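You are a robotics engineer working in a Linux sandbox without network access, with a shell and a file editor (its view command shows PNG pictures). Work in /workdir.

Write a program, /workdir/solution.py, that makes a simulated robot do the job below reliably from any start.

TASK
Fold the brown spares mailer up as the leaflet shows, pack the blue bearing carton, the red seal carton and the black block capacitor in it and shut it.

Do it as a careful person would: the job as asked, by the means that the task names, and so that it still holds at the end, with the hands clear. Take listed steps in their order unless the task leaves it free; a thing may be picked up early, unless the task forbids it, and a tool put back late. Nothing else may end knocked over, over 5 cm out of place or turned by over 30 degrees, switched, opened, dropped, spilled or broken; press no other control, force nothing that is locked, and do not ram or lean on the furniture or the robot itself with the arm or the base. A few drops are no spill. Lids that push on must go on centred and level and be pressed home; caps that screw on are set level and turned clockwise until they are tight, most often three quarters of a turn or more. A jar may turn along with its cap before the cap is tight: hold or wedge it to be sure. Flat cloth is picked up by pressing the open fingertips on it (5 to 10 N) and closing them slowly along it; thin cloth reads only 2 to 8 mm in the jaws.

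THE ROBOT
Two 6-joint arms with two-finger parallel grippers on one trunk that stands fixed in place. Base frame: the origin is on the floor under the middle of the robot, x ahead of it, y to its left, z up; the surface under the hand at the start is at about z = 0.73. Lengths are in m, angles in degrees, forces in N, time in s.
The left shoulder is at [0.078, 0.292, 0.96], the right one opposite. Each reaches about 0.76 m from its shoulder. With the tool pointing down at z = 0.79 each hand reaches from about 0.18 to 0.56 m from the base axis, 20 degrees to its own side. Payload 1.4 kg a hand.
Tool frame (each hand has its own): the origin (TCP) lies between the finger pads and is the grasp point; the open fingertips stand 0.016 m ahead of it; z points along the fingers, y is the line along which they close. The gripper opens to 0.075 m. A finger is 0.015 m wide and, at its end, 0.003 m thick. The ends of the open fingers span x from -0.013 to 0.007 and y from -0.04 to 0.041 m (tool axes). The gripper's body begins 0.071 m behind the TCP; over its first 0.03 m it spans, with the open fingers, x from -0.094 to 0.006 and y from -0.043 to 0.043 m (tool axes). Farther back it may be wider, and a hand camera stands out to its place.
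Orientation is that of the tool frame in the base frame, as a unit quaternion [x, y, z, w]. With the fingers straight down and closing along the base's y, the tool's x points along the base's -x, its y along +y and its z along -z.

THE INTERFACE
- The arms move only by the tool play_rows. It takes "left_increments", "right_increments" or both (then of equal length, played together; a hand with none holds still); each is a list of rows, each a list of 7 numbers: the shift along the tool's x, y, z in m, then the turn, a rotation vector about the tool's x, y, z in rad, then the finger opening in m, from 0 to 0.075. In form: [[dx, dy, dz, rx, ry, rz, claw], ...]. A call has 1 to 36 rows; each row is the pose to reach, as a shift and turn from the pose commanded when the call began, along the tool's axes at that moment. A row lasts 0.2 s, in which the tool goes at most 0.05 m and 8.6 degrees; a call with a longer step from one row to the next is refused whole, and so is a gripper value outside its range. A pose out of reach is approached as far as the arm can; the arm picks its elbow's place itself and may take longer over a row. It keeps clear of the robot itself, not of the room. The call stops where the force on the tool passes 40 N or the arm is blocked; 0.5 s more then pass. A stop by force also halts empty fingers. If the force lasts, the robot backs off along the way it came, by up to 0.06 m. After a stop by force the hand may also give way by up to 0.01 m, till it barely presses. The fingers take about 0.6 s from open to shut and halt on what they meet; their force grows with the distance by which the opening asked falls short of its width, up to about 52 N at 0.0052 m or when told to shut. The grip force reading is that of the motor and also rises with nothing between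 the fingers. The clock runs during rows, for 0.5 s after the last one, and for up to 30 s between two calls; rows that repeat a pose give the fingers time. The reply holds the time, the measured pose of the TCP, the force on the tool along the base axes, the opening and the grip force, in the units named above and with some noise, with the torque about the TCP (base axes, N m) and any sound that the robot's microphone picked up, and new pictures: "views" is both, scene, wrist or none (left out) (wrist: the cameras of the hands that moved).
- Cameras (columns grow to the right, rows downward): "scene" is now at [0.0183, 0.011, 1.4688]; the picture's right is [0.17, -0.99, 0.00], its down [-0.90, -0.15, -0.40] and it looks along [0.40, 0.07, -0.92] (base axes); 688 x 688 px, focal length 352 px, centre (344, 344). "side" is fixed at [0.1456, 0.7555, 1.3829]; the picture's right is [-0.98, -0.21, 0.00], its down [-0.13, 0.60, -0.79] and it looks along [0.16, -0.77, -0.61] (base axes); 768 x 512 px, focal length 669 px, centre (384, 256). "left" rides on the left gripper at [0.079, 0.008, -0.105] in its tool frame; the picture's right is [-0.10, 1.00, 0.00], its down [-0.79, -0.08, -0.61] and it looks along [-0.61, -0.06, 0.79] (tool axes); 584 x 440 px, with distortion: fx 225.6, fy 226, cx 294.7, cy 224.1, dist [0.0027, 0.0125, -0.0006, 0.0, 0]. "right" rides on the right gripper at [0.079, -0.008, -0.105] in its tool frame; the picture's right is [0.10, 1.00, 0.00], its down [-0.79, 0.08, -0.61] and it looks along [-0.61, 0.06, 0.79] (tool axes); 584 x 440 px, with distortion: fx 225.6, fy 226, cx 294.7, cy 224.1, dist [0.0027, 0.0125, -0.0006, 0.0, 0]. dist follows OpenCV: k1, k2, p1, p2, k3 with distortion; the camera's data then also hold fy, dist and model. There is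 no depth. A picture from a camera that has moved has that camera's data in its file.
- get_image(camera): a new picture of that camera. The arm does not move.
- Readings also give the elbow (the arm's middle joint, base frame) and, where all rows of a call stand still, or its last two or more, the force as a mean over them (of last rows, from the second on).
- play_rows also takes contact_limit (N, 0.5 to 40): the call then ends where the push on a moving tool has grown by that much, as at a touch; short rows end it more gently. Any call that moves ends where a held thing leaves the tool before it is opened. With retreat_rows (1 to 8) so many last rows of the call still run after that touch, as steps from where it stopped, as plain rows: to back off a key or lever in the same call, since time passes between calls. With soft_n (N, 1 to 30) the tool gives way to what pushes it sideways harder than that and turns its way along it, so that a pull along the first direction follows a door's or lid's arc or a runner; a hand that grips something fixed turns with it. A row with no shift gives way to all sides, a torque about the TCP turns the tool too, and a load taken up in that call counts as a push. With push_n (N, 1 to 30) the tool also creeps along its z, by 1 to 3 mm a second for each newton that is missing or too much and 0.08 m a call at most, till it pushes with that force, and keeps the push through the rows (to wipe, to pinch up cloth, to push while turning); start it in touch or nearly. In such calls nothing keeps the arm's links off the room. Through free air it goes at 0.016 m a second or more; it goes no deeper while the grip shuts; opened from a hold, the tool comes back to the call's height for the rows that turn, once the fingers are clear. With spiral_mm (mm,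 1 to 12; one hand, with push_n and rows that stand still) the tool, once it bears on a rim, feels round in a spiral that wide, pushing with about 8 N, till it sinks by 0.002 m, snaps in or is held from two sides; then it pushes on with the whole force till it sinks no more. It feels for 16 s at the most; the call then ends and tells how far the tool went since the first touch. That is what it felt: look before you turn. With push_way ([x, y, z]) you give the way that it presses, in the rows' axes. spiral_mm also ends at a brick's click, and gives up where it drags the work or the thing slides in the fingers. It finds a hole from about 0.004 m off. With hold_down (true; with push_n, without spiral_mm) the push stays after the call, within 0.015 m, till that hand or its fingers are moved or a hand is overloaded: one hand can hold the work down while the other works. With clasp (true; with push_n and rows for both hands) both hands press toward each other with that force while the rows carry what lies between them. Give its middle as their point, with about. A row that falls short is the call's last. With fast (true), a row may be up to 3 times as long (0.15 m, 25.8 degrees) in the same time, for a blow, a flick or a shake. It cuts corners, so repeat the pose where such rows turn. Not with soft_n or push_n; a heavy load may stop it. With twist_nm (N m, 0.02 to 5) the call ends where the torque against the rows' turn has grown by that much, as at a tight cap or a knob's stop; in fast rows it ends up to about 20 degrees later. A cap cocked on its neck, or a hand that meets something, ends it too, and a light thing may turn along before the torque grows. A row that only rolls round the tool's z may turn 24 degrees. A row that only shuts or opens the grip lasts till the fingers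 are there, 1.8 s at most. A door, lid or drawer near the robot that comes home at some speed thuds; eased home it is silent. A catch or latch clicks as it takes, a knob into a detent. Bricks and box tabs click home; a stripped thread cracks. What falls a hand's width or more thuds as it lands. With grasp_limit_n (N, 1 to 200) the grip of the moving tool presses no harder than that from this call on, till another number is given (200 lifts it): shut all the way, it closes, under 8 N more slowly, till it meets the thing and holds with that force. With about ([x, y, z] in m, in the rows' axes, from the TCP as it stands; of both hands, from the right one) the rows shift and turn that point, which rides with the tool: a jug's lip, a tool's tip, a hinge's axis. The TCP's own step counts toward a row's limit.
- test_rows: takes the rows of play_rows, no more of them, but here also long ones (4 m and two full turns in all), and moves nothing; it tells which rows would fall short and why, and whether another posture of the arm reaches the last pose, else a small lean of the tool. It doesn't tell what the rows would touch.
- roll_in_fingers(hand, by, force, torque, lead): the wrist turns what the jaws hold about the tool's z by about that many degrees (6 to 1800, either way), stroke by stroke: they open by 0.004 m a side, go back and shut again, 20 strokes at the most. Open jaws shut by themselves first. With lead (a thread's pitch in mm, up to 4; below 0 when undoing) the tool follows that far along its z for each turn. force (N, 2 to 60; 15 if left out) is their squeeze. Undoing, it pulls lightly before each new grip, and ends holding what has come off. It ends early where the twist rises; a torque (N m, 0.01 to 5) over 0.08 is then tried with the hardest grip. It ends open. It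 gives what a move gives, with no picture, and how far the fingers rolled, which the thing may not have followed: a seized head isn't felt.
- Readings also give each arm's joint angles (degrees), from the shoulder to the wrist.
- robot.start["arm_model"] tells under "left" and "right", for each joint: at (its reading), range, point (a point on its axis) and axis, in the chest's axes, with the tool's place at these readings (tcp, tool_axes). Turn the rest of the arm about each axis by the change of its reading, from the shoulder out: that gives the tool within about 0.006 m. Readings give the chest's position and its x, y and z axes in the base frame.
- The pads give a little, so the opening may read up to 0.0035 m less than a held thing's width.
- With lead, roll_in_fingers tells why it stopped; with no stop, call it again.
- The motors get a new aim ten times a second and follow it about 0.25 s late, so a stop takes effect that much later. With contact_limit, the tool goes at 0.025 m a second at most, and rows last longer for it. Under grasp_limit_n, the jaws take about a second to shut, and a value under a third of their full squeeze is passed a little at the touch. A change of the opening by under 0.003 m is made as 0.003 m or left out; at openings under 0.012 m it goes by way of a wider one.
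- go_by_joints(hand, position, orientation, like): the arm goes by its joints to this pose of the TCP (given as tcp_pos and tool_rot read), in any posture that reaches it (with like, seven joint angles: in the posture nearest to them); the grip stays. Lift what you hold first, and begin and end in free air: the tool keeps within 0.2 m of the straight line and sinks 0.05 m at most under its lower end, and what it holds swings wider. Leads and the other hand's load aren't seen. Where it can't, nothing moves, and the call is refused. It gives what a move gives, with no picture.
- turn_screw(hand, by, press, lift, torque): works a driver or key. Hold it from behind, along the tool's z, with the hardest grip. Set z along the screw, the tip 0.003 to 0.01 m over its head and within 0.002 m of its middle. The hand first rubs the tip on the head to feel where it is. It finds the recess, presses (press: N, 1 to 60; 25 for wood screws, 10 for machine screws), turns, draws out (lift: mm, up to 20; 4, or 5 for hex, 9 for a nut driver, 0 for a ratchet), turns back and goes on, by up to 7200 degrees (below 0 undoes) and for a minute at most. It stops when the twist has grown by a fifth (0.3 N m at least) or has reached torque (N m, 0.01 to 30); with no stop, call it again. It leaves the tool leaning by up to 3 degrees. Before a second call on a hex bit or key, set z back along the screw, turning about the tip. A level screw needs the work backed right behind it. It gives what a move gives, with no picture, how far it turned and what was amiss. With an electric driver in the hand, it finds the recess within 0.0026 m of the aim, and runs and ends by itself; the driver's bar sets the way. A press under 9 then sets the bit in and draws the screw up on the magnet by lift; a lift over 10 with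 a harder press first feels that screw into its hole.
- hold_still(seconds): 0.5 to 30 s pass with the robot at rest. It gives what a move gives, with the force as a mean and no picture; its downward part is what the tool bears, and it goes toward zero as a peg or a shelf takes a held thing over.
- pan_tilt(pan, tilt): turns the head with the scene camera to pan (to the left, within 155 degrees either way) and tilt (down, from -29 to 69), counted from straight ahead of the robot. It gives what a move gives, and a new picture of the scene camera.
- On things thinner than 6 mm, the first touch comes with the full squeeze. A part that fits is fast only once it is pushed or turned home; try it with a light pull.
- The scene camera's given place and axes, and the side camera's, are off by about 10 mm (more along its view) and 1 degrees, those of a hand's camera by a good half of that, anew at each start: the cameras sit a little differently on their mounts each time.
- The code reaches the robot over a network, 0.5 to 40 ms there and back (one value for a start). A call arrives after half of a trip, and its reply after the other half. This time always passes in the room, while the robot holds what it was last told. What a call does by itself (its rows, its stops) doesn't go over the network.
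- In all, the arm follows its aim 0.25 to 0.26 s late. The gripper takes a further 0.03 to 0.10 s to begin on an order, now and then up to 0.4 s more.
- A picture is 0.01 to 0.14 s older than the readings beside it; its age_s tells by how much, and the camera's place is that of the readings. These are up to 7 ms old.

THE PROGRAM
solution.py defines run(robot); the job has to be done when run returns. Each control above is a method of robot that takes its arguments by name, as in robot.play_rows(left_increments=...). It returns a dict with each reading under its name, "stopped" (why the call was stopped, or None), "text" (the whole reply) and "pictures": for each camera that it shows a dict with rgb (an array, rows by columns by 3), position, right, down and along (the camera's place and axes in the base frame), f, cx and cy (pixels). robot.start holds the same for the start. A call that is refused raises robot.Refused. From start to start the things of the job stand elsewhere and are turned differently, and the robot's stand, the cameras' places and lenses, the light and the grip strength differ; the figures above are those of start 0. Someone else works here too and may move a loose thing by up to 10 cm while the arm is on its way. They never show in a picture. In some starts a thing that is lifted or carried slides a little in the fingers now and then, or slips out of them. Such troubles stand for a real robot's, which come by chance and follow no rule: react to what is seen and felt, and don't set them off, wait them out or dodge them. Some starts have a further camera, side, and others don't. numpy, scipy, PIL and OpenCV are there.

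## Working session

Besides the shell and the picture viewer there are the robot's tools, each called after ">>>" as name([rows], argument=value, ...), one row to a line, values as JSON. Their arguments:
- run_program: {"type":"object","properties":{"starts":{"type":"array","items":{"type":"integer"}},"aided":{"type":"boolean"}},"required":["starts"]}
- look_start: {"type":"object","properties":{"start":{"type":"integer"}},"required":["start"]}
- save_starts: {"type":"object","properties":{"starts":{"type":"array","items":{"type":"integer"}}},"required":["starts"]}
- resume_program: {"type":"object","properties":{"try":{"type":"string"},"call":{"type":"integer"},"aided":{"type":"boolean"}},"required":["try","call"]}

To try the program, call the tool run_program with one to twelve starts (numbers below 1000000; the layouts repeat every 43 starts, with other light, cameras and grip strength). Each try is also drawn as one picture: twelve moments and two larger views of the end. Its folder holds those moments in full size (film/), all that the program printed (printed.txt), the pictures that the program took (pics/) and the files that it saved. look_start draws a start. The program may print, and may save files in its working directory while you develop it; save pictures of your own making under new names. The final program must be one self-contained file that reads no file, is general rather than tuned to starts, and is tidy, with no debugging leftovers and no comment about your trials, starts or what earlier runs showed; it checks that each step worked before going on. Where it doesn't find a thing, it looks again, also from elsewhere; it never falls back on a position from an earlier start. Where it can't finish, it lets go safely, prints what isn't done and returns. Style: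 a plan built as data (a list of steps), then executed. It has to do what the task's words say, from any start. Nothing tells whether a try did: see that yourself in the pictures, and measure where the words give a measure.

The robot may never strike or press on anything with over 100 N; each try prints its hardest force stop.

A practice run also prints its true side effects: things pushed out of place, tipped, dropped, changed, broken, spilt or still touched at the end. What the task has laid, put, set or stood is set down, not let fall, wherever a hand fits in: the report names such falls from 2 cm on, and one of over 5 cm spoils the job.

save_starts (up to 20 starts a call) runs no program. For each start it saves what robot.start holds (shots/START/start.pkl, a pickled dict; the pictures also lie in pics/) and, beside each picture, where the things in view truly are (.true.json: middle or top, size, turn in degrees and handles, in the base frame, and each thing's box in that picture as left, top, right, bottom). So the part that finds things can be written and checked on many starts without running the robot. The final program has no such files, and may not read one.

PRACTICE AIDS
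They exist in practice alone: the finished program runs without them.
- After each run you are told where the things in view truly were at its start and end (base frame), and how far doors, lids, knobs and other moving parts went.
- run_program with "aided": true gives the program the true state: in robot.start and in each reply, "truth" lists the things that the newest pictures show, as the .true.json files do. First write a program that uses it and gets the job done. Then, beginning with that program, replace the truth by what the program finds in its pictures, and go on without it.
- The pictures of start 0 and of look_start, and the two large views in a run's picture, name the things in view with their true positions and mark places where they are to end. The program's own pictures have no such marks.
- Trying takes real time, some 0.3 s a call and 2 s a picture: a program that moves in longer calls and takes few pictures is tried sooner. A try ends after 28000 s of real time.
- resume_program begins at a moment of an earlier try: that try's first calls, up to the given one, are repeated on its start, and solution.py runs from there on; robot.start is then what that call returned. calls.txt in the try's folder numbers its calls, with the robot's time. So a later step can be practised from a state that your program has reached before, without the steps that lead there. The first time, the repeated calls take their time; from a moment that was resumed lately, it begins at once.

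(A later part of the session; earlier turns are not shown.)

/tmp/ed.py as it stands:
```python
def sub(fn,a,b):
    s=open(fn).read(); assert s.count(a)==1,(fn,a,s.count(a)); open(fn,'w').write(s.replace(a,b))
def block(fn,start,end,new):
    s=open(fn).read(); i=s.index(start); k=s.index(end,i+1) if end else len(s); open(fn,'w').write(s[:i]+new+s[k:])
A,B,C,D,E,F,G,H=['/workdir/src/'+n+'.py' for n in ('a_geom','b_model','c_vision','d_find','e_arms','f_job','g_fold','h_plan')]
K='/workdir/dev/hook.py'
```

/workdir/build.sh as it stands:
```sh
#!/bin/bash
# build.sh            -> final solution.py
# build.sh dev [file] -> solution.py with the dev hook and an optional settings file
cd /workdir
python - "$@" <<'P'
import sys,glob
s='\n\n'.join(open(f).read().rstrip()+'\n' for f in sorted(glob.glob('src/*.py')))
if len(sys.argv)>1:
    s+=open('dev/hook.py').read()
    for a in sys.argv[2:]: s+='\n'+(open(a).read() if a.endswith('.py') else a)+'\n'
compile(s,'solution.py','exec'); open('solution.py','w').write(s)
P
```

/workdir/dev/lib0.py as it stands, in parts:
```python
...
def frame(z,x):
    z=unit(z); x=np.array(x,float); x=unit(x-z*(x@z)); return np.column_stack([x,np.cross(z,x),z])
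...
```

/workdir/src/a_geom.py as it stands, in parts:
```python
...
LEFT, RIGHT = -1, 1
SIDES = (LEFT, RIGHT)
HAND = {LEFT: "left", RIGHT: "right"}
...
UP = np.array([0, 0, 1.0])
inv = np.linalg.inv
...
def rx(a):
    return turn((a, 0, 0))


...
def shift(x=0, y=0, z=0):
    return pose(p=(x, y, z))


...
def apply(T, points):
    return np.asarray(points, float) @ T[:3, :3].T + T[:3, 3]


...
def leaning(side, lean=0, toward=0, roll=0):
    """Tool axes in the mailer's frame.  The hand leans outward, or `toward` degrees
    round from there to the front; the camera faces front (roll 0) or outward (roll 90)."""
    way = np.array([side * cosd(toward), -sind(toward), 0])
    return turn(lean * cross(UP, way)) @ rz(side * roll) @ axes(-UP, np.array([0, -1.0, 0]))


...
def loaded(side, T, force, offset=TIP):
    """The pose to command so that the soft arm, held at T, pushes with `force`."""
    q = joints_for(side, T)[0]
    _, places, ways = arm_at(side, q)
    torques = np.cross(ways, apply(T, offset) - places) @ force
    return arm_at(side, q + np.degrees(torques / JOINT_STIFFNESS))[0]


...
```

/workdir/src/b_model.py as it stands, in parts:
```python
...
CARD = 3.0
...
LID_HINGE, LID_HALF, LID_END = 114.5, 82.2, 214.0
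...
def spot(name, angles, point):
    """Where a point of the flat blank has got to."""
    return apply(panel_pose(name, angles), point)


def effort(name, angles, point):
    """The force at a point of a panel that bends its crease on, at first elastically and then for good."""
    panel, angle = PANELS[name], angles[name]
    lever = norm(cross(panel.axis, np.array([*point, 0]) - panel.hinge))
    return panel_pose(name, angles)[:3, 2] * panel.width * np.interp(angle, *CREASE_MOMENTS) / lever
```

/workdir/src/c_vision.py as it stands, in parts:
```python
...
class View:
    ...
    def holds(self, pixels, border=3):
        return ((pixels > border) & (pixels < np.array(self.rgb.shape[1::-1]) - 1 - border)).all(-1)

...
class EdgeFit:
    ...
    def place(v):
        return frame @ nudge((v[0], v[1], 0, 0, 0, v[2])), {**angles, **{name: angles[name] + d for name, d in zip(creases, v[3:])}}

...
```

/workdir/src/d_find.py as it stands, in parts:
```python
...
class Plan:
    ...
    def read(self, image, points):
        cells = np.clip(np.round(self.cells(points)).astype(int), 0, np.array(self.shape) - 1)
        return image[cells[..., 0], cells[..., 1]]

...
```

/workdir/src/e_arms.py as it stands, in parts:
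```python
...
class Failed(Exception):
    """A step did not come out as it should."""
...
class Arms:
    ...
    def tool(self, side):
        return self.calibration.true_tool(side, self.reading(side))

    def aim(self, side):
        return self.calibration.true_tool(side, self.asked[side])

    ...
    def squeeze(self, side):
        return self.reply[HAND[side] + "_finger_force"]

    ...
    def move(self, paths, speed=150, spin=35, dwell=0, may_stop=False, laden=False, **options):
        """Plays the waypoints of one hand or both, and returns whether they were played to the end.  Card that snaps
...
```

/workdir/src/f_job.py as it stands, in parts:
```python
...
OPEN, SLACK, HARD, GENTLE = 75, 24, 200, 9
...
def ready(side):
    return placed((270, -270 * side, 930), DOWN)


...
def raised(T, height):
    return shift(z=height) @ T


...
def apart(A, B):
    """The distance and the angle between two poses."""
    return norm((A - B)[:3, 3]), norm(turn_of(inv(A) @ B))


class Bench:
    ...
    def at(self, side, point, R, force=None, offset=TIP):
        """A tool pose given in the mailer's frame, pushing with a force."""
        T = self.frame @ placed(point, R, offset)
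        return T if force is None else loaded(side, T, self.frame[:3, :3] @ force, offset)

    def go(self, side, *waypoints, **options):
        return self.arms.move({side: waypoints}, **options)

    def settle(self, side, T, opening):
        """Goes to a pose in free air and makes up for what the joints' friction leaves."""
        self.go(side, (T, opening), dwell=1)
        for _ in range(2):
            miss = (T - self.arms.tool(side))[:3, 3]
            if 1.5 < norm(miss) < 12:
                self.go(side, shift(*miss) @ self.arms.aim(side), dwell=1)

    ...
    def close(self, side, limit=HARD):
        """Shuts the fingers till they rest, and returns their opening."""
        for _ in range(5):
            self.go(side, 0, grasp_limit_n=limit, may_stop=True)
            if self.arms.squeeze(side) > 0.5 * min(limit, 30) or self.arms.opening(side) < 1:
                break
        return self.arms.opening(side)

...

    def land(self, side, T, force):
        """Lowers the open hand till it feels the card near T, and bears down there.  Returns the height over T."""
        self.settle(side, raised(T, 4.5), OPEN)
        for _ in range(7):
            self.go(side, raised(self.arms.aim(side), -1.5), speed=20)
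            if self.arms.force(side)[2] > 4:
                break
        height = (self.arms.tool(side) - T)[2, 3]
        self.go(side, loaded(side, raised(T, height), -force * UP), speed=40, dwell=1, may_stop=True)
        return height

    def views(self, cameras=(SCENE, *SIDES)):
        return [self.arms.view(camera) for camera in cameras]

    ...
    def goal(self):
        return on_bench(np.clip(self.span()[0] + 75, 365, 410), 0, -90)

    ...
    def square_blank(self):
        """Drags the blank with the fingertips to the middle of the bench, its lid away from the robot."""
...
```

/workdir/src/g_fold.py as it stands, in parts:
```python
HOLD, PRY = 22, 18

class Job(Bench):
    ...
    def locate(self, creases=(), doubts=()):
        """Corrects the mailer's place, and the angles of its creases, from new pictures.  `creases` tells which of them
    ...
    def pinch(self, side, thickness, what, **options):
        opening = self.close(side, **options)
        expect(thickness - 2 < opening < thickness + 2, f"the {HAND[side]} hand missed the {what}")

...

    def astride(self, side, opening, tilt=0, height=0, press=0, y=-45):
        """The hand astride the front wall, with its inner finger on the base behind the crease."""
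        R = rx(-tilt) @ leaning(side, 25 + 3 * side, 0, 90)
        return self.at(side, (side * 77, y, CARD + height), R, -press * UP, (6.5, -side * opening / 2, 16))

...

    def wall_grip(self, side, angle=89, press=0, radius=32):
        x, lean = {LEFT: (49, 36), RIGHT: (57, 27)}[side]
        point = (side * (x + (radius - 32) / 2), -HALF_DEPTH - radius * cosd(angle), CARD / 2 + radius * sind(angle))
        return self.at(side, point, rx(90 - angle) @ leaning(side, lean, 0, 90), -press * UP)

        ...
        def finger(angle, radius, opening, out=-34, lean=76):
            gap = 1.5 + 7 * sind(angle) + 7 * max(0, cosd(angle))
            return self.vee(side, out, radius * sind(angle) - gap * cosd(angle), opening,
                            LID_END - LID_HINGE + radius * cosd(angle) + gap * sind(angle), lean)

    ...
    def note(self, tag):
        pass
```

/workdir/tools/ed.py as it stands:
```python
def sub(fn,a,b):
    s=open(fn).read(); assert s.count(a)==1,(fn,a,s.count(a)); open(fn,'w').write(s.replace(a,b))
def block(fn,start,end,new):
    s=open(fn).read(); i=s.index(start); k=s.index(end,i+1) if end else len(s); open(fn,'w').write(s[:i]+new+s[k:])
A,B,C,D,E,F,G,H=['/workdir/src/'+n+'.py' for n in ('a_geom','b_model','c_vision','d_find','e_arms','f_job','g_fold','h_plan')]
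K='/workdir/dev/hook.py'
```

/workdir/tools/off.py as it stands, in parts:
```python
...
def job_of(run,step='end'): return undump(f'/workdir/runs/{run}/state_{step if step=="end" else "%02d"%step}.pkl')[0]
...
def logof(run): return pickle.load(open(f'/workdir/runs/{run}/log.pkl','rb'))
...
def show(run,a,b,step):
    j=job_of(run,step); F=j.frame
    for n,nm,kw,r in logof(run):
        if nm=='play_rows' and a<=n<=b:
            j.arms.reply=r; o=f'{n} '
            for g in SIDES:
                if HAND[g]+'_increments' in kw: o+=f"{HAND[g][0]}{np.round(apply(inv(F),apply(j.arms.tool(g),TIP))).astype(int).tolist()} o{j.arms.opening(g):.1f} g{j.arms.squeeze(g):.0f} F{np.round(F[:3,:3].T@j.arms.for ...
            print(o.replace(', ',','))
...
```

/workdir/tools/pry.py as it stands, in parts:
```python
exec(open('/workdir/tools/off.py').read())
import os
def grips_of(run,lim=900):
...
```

```bash
cd /workdir; cp -r src /tmp/src_bak_097; python - <<'E'
exec(open('/workdir/tools/ed.py').read())
block(G,'    def astride(','    def wall_grip(','''    def astride(self, opening, tilt, y, height=0, press=0):
        """The right hand astride the front wall, bearing mostly on its inner finger, which is on the base."""
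        T = self.at(RIGHT, (55, y, CARD + height), rx(-tilt) @ leaning(RIGHT, 28, 0, 90), offset=(6.5, -opening / 2, 16))
        return loaded(RIGHT, T, self.frame[:3, :3] @ (0, 0.12 * press, -press), (6.5, -opening / 3, 16))

    def wedge(self, angle, depth, tilt, opening=OPEN, push=0):
        """The left hand leaning back, with the front wall's edge at a depth on its outer finger."""
        angles, edge = {"front": angle}, (-54, -LID_HINGE)
        force = push and effort("front", angles, edge) * (1, 1, 1) + push * rx(-angle) @ (0, 1, 0)
        point = spot("front", angles, (*edge, -CARD / 2)) - depth * rx(tilt) @ UP
        return self.at(LEFT, point, rx(tilt) @ leaning(LEFT, 36, 0, 90), force * np.ones(3), (6.5, -opening / 2, 16)), opening

    def hover(self):
        """Brings both hands over the front wall, with the blank in its place."""
        for _ in range(3):
            self.arms.move({LEFT: [(raised(self.wedge(0, 0, 0)[0], 70), OPEN)], RIGHT: [(self.astride(OPEN, 0, -45, 70), OPEN)]},
                           dwell=2, grasp_limit_n=HARD)
            self.locate({"front": 4}, [{"front": angle} for angle in (0, 15, 30, 50) if self.attempt])
            distance, angle = apart(self.frame, self.goal())
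            if distance < 25 and angle < 9:
                return
            self.square_blank()
        raise Failed("the blank does not stay in its place")

    def land(self, tilt, y):
        """Lowers the open right hand till it feels the card, and bears down there.  Returns its height."""
        T = self.astride(OPEN, tilt, y)
        self.settle(RIGHT, raised(T, 4.5), OPEN)
        for _ in range(7):
            self.go(RIGHT, raised(self.arms.aim(RIGHT), -1.5), speed=20)
            if self.arms.force(RIGHT)[2] > 4:
                break
        height = (self.arms.tool(RIGHT) - T)[2, 3]
        self.go(RIGHT, self.astride(OPEN, tilt, y, height, PRY), speed=40, dwell=1, may_stop=True)
        return height

    def pry(self):
        """The right hand presses on the base with its inner finger, closes the outer one on the front wall's edge and
        tips that up a little.  Where the opening is not the width expected, it tries a little farther in or out."""
        tilt, y = -2.6, -45
        for _ in range(4):
            height = self.land(tilt, y)
            self.note("landed")
            opening = self.close(RIGHT, GENTLE)
            self.note(f"gripped {height:.1f}")
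            if 62 < opening < 73.5:
                self.go(RIGHT, self.astride(opening, 5, y, height, PRY), spin=8, dwell=1, may_stop=True)
                self.note("pried")
                if self.arms.squeeze(RIGHT) > 2 and self.arms.opening(RIGHT) > opening - 3:
                    return
            y += np.clip(68 - opening, -3, 3) * (opening > 50)
            self.go(RIGHT, min(self.arms.opening(RIGHT) + 4, OPEN), grasp_limit_n=HARD, may_stop=True)
            self.go(RIGHT, raised(self.arms.tool(RIGHT), 6), (self.astride(OPEN, tilt, y, 10), OPEN), speed=60, may_stop=True)
        raise Failed("the fingers missed the front wall's edge")

    def raise_front(self):
        """The right hand pries the wall's edge up and holds the blank down.  The left one gets a finger under the
        edge, lifts the wall and shuts on it."""
        self.hover()
        waiting = self.frame @ shift(0, -9, 1.5) @ inv(self.frame) @ self.wedge(0, 0, 15)[0]
        self.settle(LEFT, waiting, OPEN)
        self.pry()
        self.go(LEFT, self.wedge(6, 5.5, 15, push=5), speed=30, dwell=1)
        self.note("wedged")
        self.go(RIGHT, min(self.arms.opening(RIGHT) + 4, OPEN), grasp_limit_n=HARD, may_stop=True)
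        self.note("released")
        for row in ((16, 8, 19, OPEN, 5), (28, 14, 25, OPEN, 4), (42, 24, 30, OPEN, 2), (60, 35, 30, 50, 0.1), (72, 35, 18, 25, 0.1)):
            self.go(LEFT, self.wedge(*row), speed=40)
            self.note(row[0])
        self.go(LEFT, (self.wall_grip(LEFT, 80), 4), speed=40)
        self.pinch(LEFT, CARD, "front wall")
        self.note("pinched")
        self.angles["front"], self.holds[LEFT] = 90, "front"
        self.go(RIGHT, raised(self.arms.tool(RIGHT), 6), raised(self.astride(OPEN, 2, -40), 90), ready(RIGHT))

''')
s=open(F).read(); a=s.index('    def land('); b=s.index('    def views('); open(F,'w').write(s[:a]+s[b:])
sub(G,'HOLD, PRY = 22, 18','HOLD, PRY = 22, 22')
E
./build.sh dev "NOTES=lambda i: i==7" "STOP=9" "RETRY=lambda i:False"
```

```text
(no output)
```

>>> resume_program(try="096_start102", call=104, aided=true)

```text
start 102: the program ran to its end; ended at 179 s after 46 calls; force stops 0; side effects: pk mailer is still touched; picture: runs/098_start102/film.png
truly, at the start (base frame, m): brown spares mailer middle [0.317, -0.139, 0.731], turned -74.0 degrees; blue bearing carton middle [0.428, 0.222, 0.738], turned 84.0 degrees; brown spares mailer inside top [0.32, -0.138, 0.733], turned -74.0 degrees; red seal carton middle [0.425, 0.124, 0.74], turned 28.0 degrees; black block capacitor middle [0.57, -0.366, 0.739], turned -55.0 degrees; small former block middle [0.33, 0.49, 0.736], turned 8.0 degrees; large former block middle [0.32, 0.39, 0.736], turned -8.0 degrees; steel clamp collar middle [0.445, 0.405, 0.735], turned -90.0 degrees; medium former block middle [0.48, 0.495, 0.736], turned 0.0 degrees; brass wing nut middle [0.52, 0.38, 0.744], turned -65.0 degrees; brown spares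 mailer front wall middle [0.237, -0.162, 0.731], turned to 0.0 degrees (shut 90.0, open 0.0); brown spares mailer right front ear middle [0.269, -0.269, 0.731], turned to -0.0 degrees (shut 90.0, open 0.0); brown spares mailer right outer wall middle [0.351, -0.259, 0.731], turned to -0.0 degrees (shut 90.0, open 0.0); brown spares mailer right wall top middle [0.361, -0.292, 0.731], turned to -0.0 degrees (shut 90.0, open 0.0); brown spares mailer back wall middle [0.397, -0.116, 0.731], turned to -0.0 degrees (shut 90.0, open 0.0); brown spares mailer right back ear middle [0.426, -0.224, 0.731], turned to 0.0 degrees (shut 90.0, open 0.0)
truly, at the end (base frame, m): brown spares mailer middle [0.356, 0.006, 0.731], turned -87.0 degrees; blue bearing carton middle [0.518, 0.232, 0.738], turned 82.0 degrees; brown spares mailer inside top [0.36, 0.006, 0.733], turned -87.0 degrees; red seal carton middle [0.476, 0.33, 0.74], turned 4.0 degrees; black block capacitor middle [0.57, -0.366, 0.739], turned -55.0 degrees; brown spares mailer right front ear middle [0.28, -0.111, 0.732], turned to 0.0 degrees (shut 90.0, open 0.0); brown spares mailer front wall middle [0.273, 0.001, 0.731], turned to 0.0 degrees (shut 90.0, open 0.0); brown spares mailer left front ear middle [0.268, 0.114, 0.732], turned to 0.0 degrees (shut 90.0, open 0.0); brown spares mailer left outer wall middle [0.349, 0.131, 0.732], turned to 0.1 degrees (shut 90.0, open 0.0); brown spares mailer right outer wall middle [0.362, -0.119, 0.732], turned to 0.0 degrees (shut 90.0, open 0.0); brown spares mailer left wall top middle [0.347, 0.166, 0.732], turned to -0.0 degrees (shut 90.0, open 0.0); brown spares mailer right wall top middle [0.364, -0.154, 0.732], turned to 0.1 degrees (shut 90.0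, open 0.0); brown spares mailer left inner wall middle [0.345, 0.199, 0.732], turned to 0.0 degrees (shut 90.0, open 0.0); brown spares mailer right inner wall middle [0.366, -0.188, 0.732], turned to 0.0 degrees (shut 90.0, open 0.0); brown spares mailer left back ear middle [0.431, 0.123, 0.732], turned to 0.0 degrees (shut 90.0, open 0.0); brown spares mailer back wall middle [0.439, 0.01, 0.732], turned to 0.0 degrees (shut 90.0, open 0.0)
truly, parts that move: brown spares mailer front wall turns from 90 (shut) to 0 (open) degrees: 0 at the start, 0 to 8.7 on the way, 0 at the end; brown spares mailer right front ear turns from 90 (shut) to 0 (open) degrees: -0 at the start, -0 to -0 on the way, 0 at the end; brown spares mailer right outer wall turns from 90 (shut) to 0 (open) degrees: -0 at the start, -0 to -0 on the way, 0 at the end; brown spares mailer right wall top turns from 90 (shut) to 0 (open) degrees: -0 at the start, -0 to 0.1 on the way, 0.1 at the end; brown spares mailer back wall turns from 90 (shut) to 0 (open) degrees: -0 at the start, -0 to -0 on the way, 0 at the end; brown spares mailer right back ear turns from 90 (shut) to 0 (open) degrees: 0 at the start, 0 to 0.1 on the way, 0.1 at the end; brown spares mailer right inner wall turns from 90 (shut) to 0 (open) degrees: 0 at the start, 0 to 0 on the way, 0 at the end; brown spares mailer left inner wall turns from 90 (shut) to 0 (open) degrees: 0 at the start, 0 to 0 on the way, 0 at the end
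resume 097_start102/state_07.pkl 7
   [115] landed:  l74.5[-3,-2,8] r74.9[1,2,18]
   [117] gripped 3.6:  l74.5[-3,-1,7] r60.4[0,-1,17]
   [124] landed:  l74.5[-3,-2,8] r74.9[0,1,15]
   [126] gripped 3.2:  l74.5[-3,-1,8] r66.1[0,-4,17]
   [128] pried: front9  l74.5[-2,-1,7] r65.7[0,-6,18]
   [130] wedged:  l74.9[-6,-9,14] r65.7[-1,-5,18]
   [132] released: front0  l74.9[-7,-10,16] r68.8[1,-6,22]
   [134] 16:  r69.2[1,-5,21]
   [136] 28:  r69.2[1,-5,20]
   [138] 42:  r69.2[0,-5,21]
   [140] 60:  l49.8[0,-1,1] r69.2[0,-5,21]
   [142] 72:  l24.7[0,1,-1] r69.2[0,-4,21]
7 [104-147] FAIL 358,-7,-88/356,6,-87 front3/0 :: the left hand missed the front wall
```

```bash
cd /workdir; cat > /tmp/s.py <<'E'
exec(open('/workdir/tools/off.py').read())
def fingers(run,a,b):
    j=job_of(run); F=j.frame
    for n,nm,kw,r in logof(run):
        if nm=='play_rows' and a<=n<=b:
            j.arms.reply=r; o=f'{n} '
            for g in SIDES:
                if HAND[g]+'_increments' in kw:
                    T=inv(F)@j.arms.tool(g); w=j.arms.opening(g); i,u=apply(T,(6.5,-g*w/2,16)),apply(T,(6.5,g*w/2,16))
                    o+=f"{HAND[g][0]} out({u[0]:.0f},{u[1]:.1f},{u[2]:.1f}) in({i[1]:.1f},{i[2]:.1f}) o{w:.1f} g{j.arms.squeeze(g):.0f} F{np.round(F[:3,:3].T@j.arms.force(g)).astype(int).tolist()} "
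            print(o.replace(', ',','))
fingers(sys.argv[1],int(sys.argv[2]),int(sys.argv[3]))
E
cp /tmp/s.py tools/fingers.py; python tools/fingers.py 098_start102 104 140
```

```text
105 l out(-55,-115.9,69.8) in(-41.4,69.8) o74.5 g0 F[1,0,0] r out(58,-120.2,72.0) in(-45.3,72.1) o74.9 g0 F[0,-1,0] 
109 l out(-55,-124.0,2.5) in(-52.0,21.6) o74.5 g0 F[-4,-1,6] 
110 r out(55,-118.5,4.0) in(-43.7,7.5) o74.9 g0 F[-1,0,0] 
111 r out(55,-120.0,3.9) in(-45.2,7.0) o74.9 g0 F[1,0,-1] 
112 r out(56,-120.3,3.5) in(-45.5,6.6) o74.9 g0 F[2,0,3] 
113 r out(56,-120.6,3.1) in(-45.7,6.6) o74.9 g0 F[2,0,9] 
114 r out(58,-122.2,1.8) in(-47.3,3.8) o74.9 g0 F[1,2,18] 
116 r out(60,-117.2,1.8) in(-56.8,3.3) o60.4 g8 F[0,-1,17] 
118 r out(60,-120.0,1.7) in(-55.8,3.2) o64.2 g0 F[1,-3,16] 
119 r out(56,-116.4,9.6) in(-41.6,13.0) o74.9 g0 F[0,-1,-1] 
120 r out(55,-116.6,5.1) in(-41.8,8.5) o74.9 g0 F[-1,0,1] 
121 r out(56,-117.1,3.5) in(-42.2,6.8) o74.9 g0 F[0,0,1] 
122 r out(56,-117.3,3.0) in(-42.5,6.1) o74.9 g0 F[2,0,7] 
123 r out(58,-119.4,1.9) in(-44.6,3.7) o74.9 g0 F[0,1,15] 
125 r out(59,-116.9,1.7) in(-50.8,3.0) o66.1 g10 F[0,-4,17] 
127 r out(59,-114.2,10.7) in(-48.9,3.1) o65.7 g8 F[0,-6,18] 
129 l out(-54,-120.4,2.4) in(-47.3,18.7) o74.9 g2 F[-6,-9,14] 
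131 r out(59,-117.3,11.0) in(-49.0,2.5) o68.8 g0 F[1,-6,22] 
133 l out(-49,-88.1,16.9) in(-20.2,47.4) o74.5 g0 F[0,0,1] 
135 l out(-52,-84.2,25.3) in(-19.1,61.5) o74.5 g0 F[-1,1,0] 
137 l out(-53,-74.9,29.2) in(-12.5,69.8) o74.5 g0 F[0,-1,0] 
139 l out(-51,-56.1,34.1) in(-14.4,61.3) o49.8 g0 F[0,-1,1] 
```

```bash
cd /workdir; python - <<'E'
exec(open('/workdir/tools/ed.py').read())
block(G,'    def astride(','    def wall_grip(','''    def astride(self, opening, tilt, y, height=0, press=0):
        """The right hand astride the front wall, with its inner finger on the base behind the crease."""
        return self.at(RIGHT, (55, y, CARD + height), rx(-tilt) @ leaning(RIGHT, 28, 0, 90), press * np.array([0, 0.12, -1]), (6.5, -opening / 2, 16))

    def wedge(self, angle, depth, tilt, opening=OPEN, push=0, gain=1):
        """The left hand leaning back, with the front wall's edge at a depth on its outer finger."""
        angles, edge = {"front": angle}, (-54, -LID_HINGE)
        point = spot("front", angles, (*edge, -CARD / 2)) - depth * rx(tilt) @ UP
        force = gain * effort("front", angles, edge) + rx(-angle) @ (0, push, 0)
        return self.at(LEFT, point, rx(tilt) @ leaning(LEFT, 36, 0, 90), force, (6.5, -opening / 2, 16)), opening

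    def hover(self):
        """Brings both hands over the front wall, with the blank in its place."""
        for _ in range(3):
            self.arms.move({LEFT: [(raised(self.wedge(0, 0, 0)[0], 70), OPEN)], RIGHT: [(self.astride(OPEN, 0, -45, 70), OPEN)]},
                           dwell=2, grasp_limit_n=HARD)
            self.locate({"front": 4}, [{"front": angle} for angle in (0, 15, 30, 50) if self.attempt])
            distance, angle = apart(self.frame, self.goal())
            if distance < 25 and angle < 9:
                return
            self.square_blank()
        raise Failed("the blank does not stay in its place")

    def feel(self, side, T):
        """Lowers the open hand till it feels something near T.  Returns the height over T."""
        self.settle(side, raised(T, 6.5), OPEN)
        for _ in range(7):
            if self.arms.force(side)[2] > 4:
                break
            self.go(side, raised(self.arms.aim(side), -1.5), speed=20)
        return (self.arms.tool(side) - T)[2, 3]

    def pry(self):
        """The right hand presses on the base with its inner finger, closes the outer one on the front wall's edge and
        tips that up a little.  Where the opening is not the width expected, it tries a little farther in or out."""
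        tilt, y = -2.8, -43
        for _ in range(4):
            height, press = self.feel(RIGHT, self.astride(OPEN, tilt, y)), HOLD
            for _ in range(2):
                self.go(RIGHT, self.astride(OPEN, tilt, y, height, press), speed=40, dwell=1, may_stop=True)
                press += np.clip(HOLD - self.arms.force(RIGHT)[2], -8, 8)
            self.note("landed")
            opening = self.close(RIGHT, 7)
            self.note(f"gripped {height:.1f}")
            if opening > 62:
                self.go(RIGHT, self.astride(min(opening, 71), 4, y, height, press), spin=5, dwell=1, may_stop=True, grasp_limit_n=GENTLE)
                self.note("pried")
                if self.arms.squeeze(RIGHT) > 2 and self.arms.opening(RIGHT) > 62:
                    return
            y += np.clip(70 - opening, -2, 2) * (opening > 50)
            self.go(RIGHT, min(self.arms.opening(RIGHT) + 4, OPEN), grasp_limit_n=HARD, may_stop=True)
            self.go(RIGHT, raised(self.arms.tool(RIGHT), 6), (self.astride(OPEN, tilt, y, 10), OPEN), speed=60, may_stop=True)
        raise Failed("the fingers missed the front wall's edge")

    def raise_front(self):
        """The right hand pries the wall's edge up and holds the blank down.  The left one gets a finger under the
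        edge, lifts the wall and shuts on it."""
        self.hover()
        waiting = shift(*self.frame[:3, :3] @ (0, -9, 0)) @ self.wedge(0, 0, 15)[0]
        height = max(self.feel(LEFT, waiting), 1)
        self.go(LEFT, raised(self.arms.aim(LEFT), 8))
        self.settle(LEFT, raised(waiting, height + 3), OPEN)
        self.note(f"waiting {height:.1f}")
        self.pry()
        self.go(LEFT, raised(self.wedge(7, 5, 15, push=5, gain=0)[0], height), speed=30, dwell=1)
        self.note("wedged")
        self.go(RIGHT, min(self.arms.opening(RIGHT) + 4, OPEN), grasp_limit_n=HARD, may_stop=True)
        self.note("released")
        for row in ((16, 8, 19, OPEN, 5), (28, 14, 25, OPEN, 4), (42, 24, 30, OPEN, 2), (60, 35, 30, 50), (72, 35, 18, 25)):
            self.go(LEFT, self.wedge(*row), speed=40)
            self.note(row[0])
        self.go(LEFT, (self.wall_grip(LEFT, 80), 4), speed=40)
        self.pinch(LEFT, CARD, "front wall")
        self.note("pinched")
        self.angles["front"], self.holds[LEFT] = 90, "front"
        self.go(RIGHT, raised(self.arms.tool(RIGHT), 6), raised(self.astride(OPEN, 2, -40), 90), ready(RIGHT))

''')
E
./build.sh dev "NOTES=lambda i: i==7" "STOP=9" "RETRY=lambda i:False"
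```

```text
(no output)
```

>>> resume_program(try="096_start102", call=104, aided=true)

```text
start 102: the program ran to its end; ended at 174 s after 47 calls; force stops 0; side effects: pk mailer is still touched; picture: runs/099_start102/film.png
truly, at the start (base frame, m): brown spares mailer middle [0.317, -0.139, 0.731], turned -74.0 degrees; blue bearing carton middle [0.428, 0.222, 0.738], turned 84.0 degrees; brown spares mailer inside top [0.32, -0.138, 0.733], turned -74.0 degrees; red seal carton middle [0.425, 0.124, 0.74], turned 28.0 degrees; black block capacitor middle [0.57, -0.366, 0.739], turned -55.0 degrees; small former block middle [0.33, 0.49, 0.736], turned 8.0 degrees; large former block middle [0.32, 0.39, 0.736], turned -8.0 degrees; steel clamp collar middle [0.445, 0.405, 0.735], turned -90.0 degrees; medium former block middle [0.48, 0.495, 0.736], turned 0.0 degrees; brass wing nut middle [0.52, 0.38, 0.744], turned -65.0 degrees; brown spares mailer front wall middle [0.237, -0.162, 0.731], turned to 0.0 degrees (shut 90.0, open 0.0); brown spares mailer right front ear middle [0.269, -0.269, 0.731], turned to -0.0 degrees (shut 90.0, open 0.0); brown spares mailer right outer wall middle [0.351, -0.259, 0.731], turned to -0.0 degrees (shut 90.0, open 0.0); brown spares mailer right wall top middle [0.361, -0.292, 0.731], turned to -0.0 degrees (shut 90.0, open 0.0); brown spares mailer back wall middle [0.397, -0.116, 0.731], turned to -0.0 degrees (shut 90.0, open 0.0); brown spares mailer right back ear middle [0.426, -0.224, 0.731], turned to 0.0 degrees (shut 90.0, open 0.0)
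truly, at the end (base frame, m): brown spares mailer middle [0.359, 0.005, 0.732], turned -89.0 degrees; blue bearing carton middle [0.518, 0.232, 0.738], turned 82.0 degrees; brown spares mailer inside top [0.363, 0.005, 0.733], turned -89.0 degrees; red seal carton middle [0.476, 0.33, 0.74], turned 4.0 degrees; black block capacitor middle [0.57, -0.366, 0.739], turned -55.0 degrees; brown spares mailer right front ear middle [0.28, -0.11, 0.732], turned to 0.0 degrees (shut 90.0, open 0.0); brown spares mailer front wall middle [0.276, 0.003, 0.732], turned to 0.2 degrees (shut 90.0, open 0.0); brown spares mailer left front ear middle [0.274, 0.115, 0.732], turned to 0.0 degrees (shut 90.0, open 0.0); brown spares mailer left outer wall middle [0.355, 0.13, 0.732], turned to 0.0 degrees (shut 90.0, open 0.0); brown spares mailer right outer wall middle [0.362, -0.12, 0.732], turned to 0.0 degrees (shut 90.0, open 0.0); brown spares mailer left wall top middle [0.355, 0.165, 0.732], turned to -0.0 degrees (shut 90.0, open 0.0); brown spares mailer right wall top middle [0.362, -0.155, 0.732], turned to 0.1 degrees (shut 90.0, open 0.0); brown spares mailer left inner wall middle [0.354, 0.199, 0.732], turned to 0.0 degrees (shut 90.0, open 0.0); brown spares mailer right inner wall middle [0.363, -0.189, 0.732], turned to 0.0 degrees (shut 90.0, open 0.0); brown spares mailer left back ear middle [0.437, 0.119, 0.732], turned to 0.0 degrees (shut 90.0, open 0.0); brown spares mailer back wall middle [0.442, 0.007, 0.732], turned to -0.0 degrees (shut 90.0, open 0.0)
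truly, parts that move: brown spares mailer front wall turns from 90 (shut) to 0 (open) degrees: 0 at the start, 0 to 7.7 on the way, 0.2 at the end; brown spares mailer right front ear turns from 90 (shut) to 0 (open) degrees: -0 at the start, -0 to -0 on the way, 0 at the end; brown spares mailer right outer wall turns from 90 (shut) to 0 (open) degrees: -0 at the start, -0 to -0 on the way, 0 at the end; brown spares mailer right wall top turns from 90 (shut) to 0 (open) degrees: -0 at the start, -0 to 0.1 on the way, 0.1 at the end; brown spares mailer back wall turns from 90 (shut) to 0 (open) degrees: -0 at the start, -0 to -0 on the way, -0 at the end; brown spares mailer right back ear turns from 90 (shut) to 0 (open) degrees: 0 at the start, 0 to 0.1 on the way, 0.1 at the end; brown spares mailer right inner wall turns from 90 (shut) to 0 (open) degrees: 0 at the start, 0 to 0 on the way, 0 at the end; brown spares mailer left inner wall turns from 90 (shut) to 0 (open) degrees: 0 at the start, 0 to 0 on the way, 0 at the end
resume 098_start102/state_07.pkl 7
   [118] waiting 1.9:  
   [125] landed:  r74.5[0,2,18]
   [127] gripped 4.2:  r64.6[1,0,22]
   [129] pried: front8  r64.6[0,-5,27]
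   [131] wedged:  r64.2[0,-5,26]
   [133] released: front6  r67.6[1,-5,28]
   [135] 16: front0  r67.6[0,-5,27]
   [137] 28:  r67.6[-1,-4,27]
   [139] 42:  r67.6[0,-5,28]
   [141] 60:  l50.2[0,1,1] r67.6[0,-5,27]
   [143] 72:  l25.1[0,-1,0] r67.6[1,-4,28]
7 [104-148] FAIL 358,-6,-88/359,5,-89 front3/0 :: the left hand missed the front wall
```

```bash
cd /workdir; python tools/fingers.py $(ls runs | tail -1) 104 160
```

```text
105 l out(-54,-116.1,70.5) in(-41.6,70.2) o74.5 g0 F[0,-1,0] r out(59,-119.9,71.9) in(-45.0,71.7) o74.9 g0 F[1,-1,0] 
109 l out(-55,-123.2,6.8) in(-51.2,26.0) o74.5 g0 F[-1,0,0] 
110 l out(-55,-123.5,5.8) in(-51.4,24.8) o74.5 g0 F[-1,0,0] 
111 l out(-54,-123.4,4.7) in(-51.3,23.7) o74.5 g0 F[0,0,1] 
112 l out(-54,-122.8,3.7) in(-50.8,22.8) o74.5 g0 F[0,0,1] 
113 l out(-53,-123.1,3.0) in(-51.1,22.1) o74.5 g0 F[-1,0,1] 
114 l out(-54,-123.5,1.9) in(-51.6,21.2) o74.5 g0 F[-11,-2,21] 
115 l out(-52,-122.3,8.0) in(-50.3,27.3) o74.5 g0 F[0,0,0] 
116 l out(-53,-123.6,6.1) in(-51.7,25.6) o74.5 g0 F[-1,1,1] 
117 l out(-54,-123.3,4.8) in(-51.4,24.1) o74.5 g0 F[-1,1,0] 
119 r out(55,-116.4,6.9) in(-41.5,10.5) o74.9 g0 F[0,0,0] 
120 r out(56,-118.7,5.4) in(-43.9,8.9) o74.9 g0 F[0,1,0] 
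121 r out(56,-118.8,3.9) in(-44.0,7.4) o74.9 g0 F[1,1,1] 
122 r out(56,-118.7,3.6) in(-43.9,7.1) o74.9 g0 F[1,1,7] 
123 r out(59,-121.6,1.8) in(-46.7,3.2) o74.9 g0 F[-1,2,15] 
124 r out(61,-124.0,0.5) in(-49.6,1.4) o74.5 g0 F[0,2,18] 
126 r out(61,-120.0,0.8) in(-55.4,1.7) o64.6 g6 F[1,0,22] 
128 r out(62,-116.2,7.9) in(-52.0,0.7) o64.6 g6 F[0,-5,27] 
130 l out(-54,-109.1,6.9) in(-37.0,27.3) o74.9 g2 F[0,-3,0] 
132 r out(62,-118.0,8.8) in(-50.8,1.3) o67.6 g0 F[1,-5,28] 
134 l out(-50,-92.2,19.2) in(-23.7,48.5) o74.5 g0 F[0,1,-1] 
136 l out(-52,-83.5,26.6) in(-18.6,63.2) o74.5 g0 F[0,0,-2] 
138 l out(-52,-75.1,30.8) in(-12.8,71.5) o74.5 g0 F[-1,0,-1] 
140 l out(-51,-56.7,34.1) in(-14.6,61.5) o50.2 g0 F[0,1,1] 
142 l out(-51,-50.0,35.4) in(-26.6,44.6) o25.1 g0 F[0,-1,0] 
144 l out(-55,-57.8,31.0) in(-54.1,31.6) o3.8 g0 F[-1,-1,1] 
145 l out(-55,-56.5,31.3) in(-56.5,31.3) o0.0 g39 F[0,1,0] 
```

```bash
cd /workdir; python - <<'E'
exec(open('/workdir/tools/ed.py').read())
sub(G,'tilt, y = -2.8, -43','tilt, y = -1.2, -44')
sub(G,'opening = self.close(RIGHT, 7)','opening = self.close(RIGHT, GENTLE)')
sub(G,'self.astride(min(opening, 71), 4, y, height, press), spin=5, dwell=1, may_stop=True, grasp_limit_n=GENTLE)','self.astride(opening, tilt + 7, y, height, press - 4), spin=8, dwell=1, may_stop=True)')
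sub(G,'            y += np.clip(70 - opening, -2, 2) * (opening > 50)\n','            y, tilt = (y + np.clip(69 - opening, -2, 2), tilt + 0.6 * (opening < 69)) if opening > 50 else (y, tilt - 1)\n')
sub(G,"        self.go(LEFT, raised(self.wedge(7, 5, 15, push=5, gain=0)[0], height), speed=30, dwell=1)\n","        self.go(LEFT, *(raised(self.wedge(8, 6.5, 15, push=push, gain=0)[0], height) for push in (1, 8)), speed=30, dwell=1)\n")
sub(G,"((16, 8, 19, OPEN, 5), (28, 14, 25, OPEN, 4), (42, 24, 30, OPEN, 2),","((11, 9, 19, OPEN, 8), (16, 11, 21, OPEN, 8), (28, 18, 26, OPEN, 5), (42, 26, 30, OPEN, 2),")
E
./build.sh dev "NOTES=lambda i: i==7" "STOP=9" "RETRY=lambda i:False"
```

```text
(no output)
```

>>> resume_program(try="096_start102", call=104, aided=true)

```text
start 102: the program ran to its end; ended at 175 s after 50 calls; force stops 0; side effects: pk mailer is still touched; picture: runs/100_start102/film.png
truly, at the start (base frame, m): brown spares mailer middle [0.317, -0.139, 0.731], turned -74.0 degrees; blue bearing carton middle [0.428, 0.222, 0.738], turned 84.0 degrees; brown spares mailer inside top [0.32, -0.138, 0.733], turned -74.0 degrees; red seal carton middle [0.425, 0.124, 0.74], turned 28.0 degrees; black block capacitor middle [0.57, -0.366, 0.739], turned -55.0 degrees; small former block middle [0.33, 0.49, 0.736], turned 8.0 degrees; large former block middle [0.32, 0.39, 0.736], turned -8.0 degrees; steel clamp collar middle [0.445, 0.405, 0.735], turned -90.0 degrees; medium former block middle [0.48, 0.495, 0.736], turned 0.0 degrees; brass wing nut middle [0.52, 0.38, 0.744], turned -65.0 degrees; brown spares mailer front wall middle [0.237, -0.162, 0.731], turned to 0.0 degrees (shut 90.0, open 0.0); brown spares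 mailer right front ear middle [0.269, -0.269, 0.731], turned to -0.0 degrees (shut 90.0, open 0.0); brown spares mailer right outer wall middle [0.351, -0.259, 0.731], turned to -0.0 degrees (shut 90.0, open 0.0); brown spares mailer right wall top middle [0.361, -0.292, 0.731], turned to -0.0 degrees (shut 90.0, open 0.0); brown spares mailer back wall middle [0.397, -0.116, 0.731], turned to -0.0 degrees (shut 90.0, open 0.0); brown spares mailer right back ear middle [0.426, -0.224, 0.731], turned to 0.0 degrees (shut 90.0, open 0.0)
truly, at the end (base frame, m): brown spares mailer middle [0.366, 0.002, 0.731], turned -92.0 degrees; blue bearing carton middle [0.518, 0.232, 0.738], turned 82.0 degrees; brown spares mailer inside top [0.37, 0.002, 0.733], turned -92.0 degrees; red seal carton middle [0.476, 0.33, 0.74], turned 4.0 degrees; black block capacitor middle [0.57, -0.366, 0.739], turned -55.0 degrees; brown spares mailer right front ear middle [0.28, -0.108, 0.732], turned to 0.0 degrees (shut 90.0, open 0.0); brown spares mailer front wall middle [0.283, 0.005, 0.732], turned to 0.1 degrees (shut 90.0, open 0.0); brown spares mailer left front ear middle [0.288, 0.117, 0.732], turned to 0.0 degrees (shut 90.0, open 0.0); brown spares mailer right outer wall middle [0.361, -0.123, 0.732], turned to 0.0 degrees (shut 90.0, open 0.0); brown spares mailer left outer wall middle [0.37, 0.127, 0.732], turned to 0.0 degrees (shut 90.0, open 0.0); brown spares mailer right wall top middle [0.36, -0.158, 0.732], turned to 0.1 degrees (shut 90.0, open 0.0); brown spares mailer left wall top middle [0.371, 0.162, 0.732], turned to -0.0 degrees (shut 90.0, open 0.0); brown spares mailer right inner wall middle [0.359, -0.192, 0.732], turned to 0.0 degrees (shut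 90.0, open 0.0); brown spares mailer left inner wall middle [0.373, 0.196, 0.732], turned to 0.0 degrees (shut 90.0, open 0.0); brown spares mailer right back ear middle [0.443, -0.113, 0.732], turned to 0.1 degrees (shut 90.0, open 0.0); brown spares mailer left back ear middle [0.451, 0.111, 0.732], turned to 0.0 degrees (shut 90.0, open 0.0)
truly, parts that move: brown spares mailer front wall turns from 90 (shut) to 0 (open) degrees: 0 at the start, 0 to 9.1 on the way, 0.1 at the end; brown spares mailer right front ear turns from 90 (shut) to 0 (open) degrees: -0 at the start, -0 to -0 on the way, 0 at the end; brown spares mailer right outer wall turns from 90 (shut) to 0 (open) degrees: -0 at the start, -0 to -0 on the way, 0 at the end; brown spares mailer right wall top turns from 90 (shut) to 0 (open) degrees: -0 at the start, -0 to 0.1 on the way, 0.1 at the end; brown spares mailer back wall turns from 90 (shut) to 0 (open) degrees: -0 at the start, -0 to -0 on the way, -0 at the end; brown spares mailer right back ear turns from 90 (shut) to 0 (open) degrees: 0 at the start, 0 to 0.1 on the way, 0.1 at the end; brown spares mailer right inner wall turns from 90 (shut) to 0 (open) degrees: 0 at the start, 0 to 0 on the way, 0 at the end; brown spares mailer left inner wall turns from 90 (shut) to 0 (open) degrees: 0 at the start, 0 to 0 on the way, 0 at the end
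resume 099_start102/state_07.pkl 7
   [118] waiting 1.8:  
   [126] landed:  r74.9[-1,-1,20]
   [128] gripped 1.8:  r69.2[2,-3,23]
   [130] pried: front8  r68.8[0,-4,17]
   [132] wedged:  l74.9[0,-3,-2] r65.4[-2,-2,16]
   [134] released:  l74.9[1,-2,-2] r69.2[0,-2,16]
   [136] 11:  r69.2[0,-1,17]
   [138] 16: front9  l74.9[0,-2,-3] r69.2[0,-2,17]
   [140] 28: front0  r69.2[-1,-2,17]
   [142] 42:  r69.2[0,-1,16]
   [144] 60:  l49.8[-1,-1,0] r69.2[0,-2,16]
   [146] 72:  l25.1[-1,0,1] r69.2[0,-2,17]
7 [104-151] FAIL 358,-6,-88/366,2,-92 front3/0 :: the left hand missed the front wall
```

```bash
cd /workdir; python tools/fingers.py $(ls runs | tail -1) 118 160
```

```text
119 r out(55,-118.4,8.6) in(-43.5,10.0) o74.9 g0 F[0,1,0] 
120 r out(56,-118.4,6.9) in(-43.5,8.2) o74.9 g0 F[0,0,1] 
121 r out(55,-118.9,5.8) in(-44.0,7.1) o74.9 g0 F[0,0,1] 
122 r out(56,-118.6,4.7) in(-43.7,5.9) o74.9 g0 F[0,0,1] 
123 r out(56,-118.7,3.4) in(-43.9,4.6) o74.9 g0 F[1,-1,6] 
124 r out(59,-119.9,1.8) in(-45.0,2.4) o74.9 g0 F[1,-3,18] 
125 r out(60,-120.8,1.4) in(-45.9,2.2) o74.9 g0 F[-1,-1,20] 
127 r out(60,-116.7,1.4) in(-47.5,2.2) o69.2 g10 F[2,-3,23] 
129 r out(59,-114.2,10.2) in(-45.7,2.9) o68.8 g9 F[0,-4,17] 
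131 l out(-56,-101.1,6.7) in(-29.9,29.8) o74.9 g2 F[0,-3,-2] 
133 r out(59,-115.0,10.8) in(-46.2,3.2) o69.2 g0 F[0,-2,16] 
135 l out(-58,-95.1,7.8) in(-26.0,36.6) o74.9 g1 F[-1,-3,0] 
137 l out(-57,-94.7,11.2) in(-26.7,42.4) o74.9 g2 F[0,-2,-3] 
139 l out(-52,-81.8,24.0) in(-17.8,62.0) o74.5 g0 F[0,0,-1] 
141 l out(-51,-75.0,28.3) in(-12.6,68.9) o74.5 g0 F[0,1,0] 
143 l out(-50,-55.9,34.8) in(-14.2,62.1) o49.8 g0 F[-1,-1,0] 
145 l out(-51,-49.5,34.4) in(-26.1,43.6) o25.1 g0 F[-1,0,1] 
147 l out(-55,-57.5,31.5) in(-54.5,32.0) o3.0 g0 F[0,0,0] 
148 l out(-55,-56.3,31.9) in(-56.3,31.9) o0.0 g39 F[-1,-1,0] 
```

```bash
cd /workdir; cp /tmp/src_bak_097/* src/; python - <<'E'
exec(open('/workdir/tools/pry.py').read())
for r in ('096_start87','096_start92','096_start93','096_start105'): grips_of(r,1500)
E
```

```text
096_start87 x370 yaw-94 edge290 
   [129] r (-65,2.4,-1.2,F15): 68.3/11(-67,2.4,-1.3,F14) 68.2/10(-69,1.9,1.4,F21) 68.2/10(-68,2.7,6.5,F16) 67.8/9(-67,2.8,10.2,F15) 67.8/8(-67,2.9,13.4,F14)
   [140] l (-54,2.2,4.7,F17): 66.1/5(-55,2.5,3.7,F13) 63.7/10(-58,2.1,9.1,F15) 63.4/8(-56,2.3,17.4,F19) 57.9/18(-59,3.0,24.5,F15) 57.1/12(-58,3.4,30.6,F16)
   [155] r (-65,2.6,4.8,F17): 47.4/8(-72,2.8,2.4,F8) 21.0/5(-73,7.9,6.7,F7) 3.4/6(-71,4.8,5.0,F9) 3.4/6(-71,4.8,5.0,F9) 2.1/59(-71,4.8,4.8,F8)
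096_start92 x357 yaw-88 edge165 
   [106] r (-71,3.3,0.9,F18): 65.3/6(-77,2.9,0.7,F20) 64.9/6(-76,2.7,3.6,F20) 62.9/11(-77,3.1,8.0,F16) 62.6/9(-77,3.1,11.6,F13) 62.6/8(-77,3.1,14.6,F15)
   [117] l (-77,2.9,5.3,F15): 67.0/9(-79,2.7,4.3,F14) 66.6/7(-80,2.6,9.6,F14) 61.2/6(-82,2.9,17.9,F15) 58.5/10(-83,3.3,25.5,F16) 58.5/10(-82,3.1,31.1,F15)
   [130] r (-69,2.9,5.4,F16): 47.9/6(-77,3.0,2.9,F7) 20.7/5(-80,7.3,6.3,F4) 6.8/3(-75,4.0,4.2,F4) 3.4/4(-75,4.5,4.6,F1) 3.4/4(-75,4.1,4.1,F6) 2.0/56(-75,4.2,4.2,F4)
096_start93 x367 yaw-87 edge235 
   [112] r (-59,3.1,0.8,F14): 62.5/10(-66,2.5,0.7,F17)
   [120] r (-55,2.6,0.6,F16): 70.5/6(-57,2.7,0.6,F16) 70.5/7(-58,2.1,3.1,F17) 70.5/6(-57,2.2,6.8,F16) 68.0/9(-59,2.7,11.5,F14) 67.8/8(-58,2.6,14.4,F15)
   [130] l (-66,3.1,5.6,F18): 67.0/10(-67,3.2,4.7,F15) 67.0/8(-68,2.9,10.2,F17) 63.8/8(-69,3.2,18.7,F16) 63.3/6(-68,3.2,26.5,F15) 58.5/10(-70,3.9,31.6,F14)
   [143] r (-56,2.4,4.8,F19): 48.8/6(-63,2.7,2.9,F10) 30.2/4(-59,5.3,5.7,F3) 30.2/4(-59,4.6,5.5,F6) 13.0/3(-59,4.1,4.3,F3) 15.5/3(-56,3.8,3.9,F2) 3.5/4(-58,4.4,4.4,F1) 3.7/4(-58,3.9,3.9,F6) 2.0/56(-58,3.9,3.9,F3)
096_start105 x368 yaw-86 edge285 
   [101] r (-56,1.5,-1.7,F21): 67.3/10(-57,1.6,-1.9,F15) 67.2/9(-58,1.3,1.1,F17) 67.1/9(-57,1.4,4.8,F15) 67.0/8(-57,1.6,9.1,F17) 67.0/8(-56,1.6,12.4,F15)
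   [113] l (-65,1.5,3.8,F16): 64.7/8(-68,1.5,2.6,F14) 64.6/6(-68,1.6,8.4,F17) 61.6/8(-70,2.1,16.9,F15) 61.2/6(-69,1.7,24.4,F16) 58.4/8(-70,2.2,29.8,F17)
   [127] r (-54,2.0,4.2,F13): 45.1/8(-61,2.6,2.4,F6) 32.8/1(-58,3.1,4.2,F7) 15.2/2(-58,3.5,3.9,F3) 15.2/2(-58,3.1,3.5,F8) 3.5/3(-59,3.1,3.2,F4) 2.1/58(-59,3.3,3.3,F5)
```

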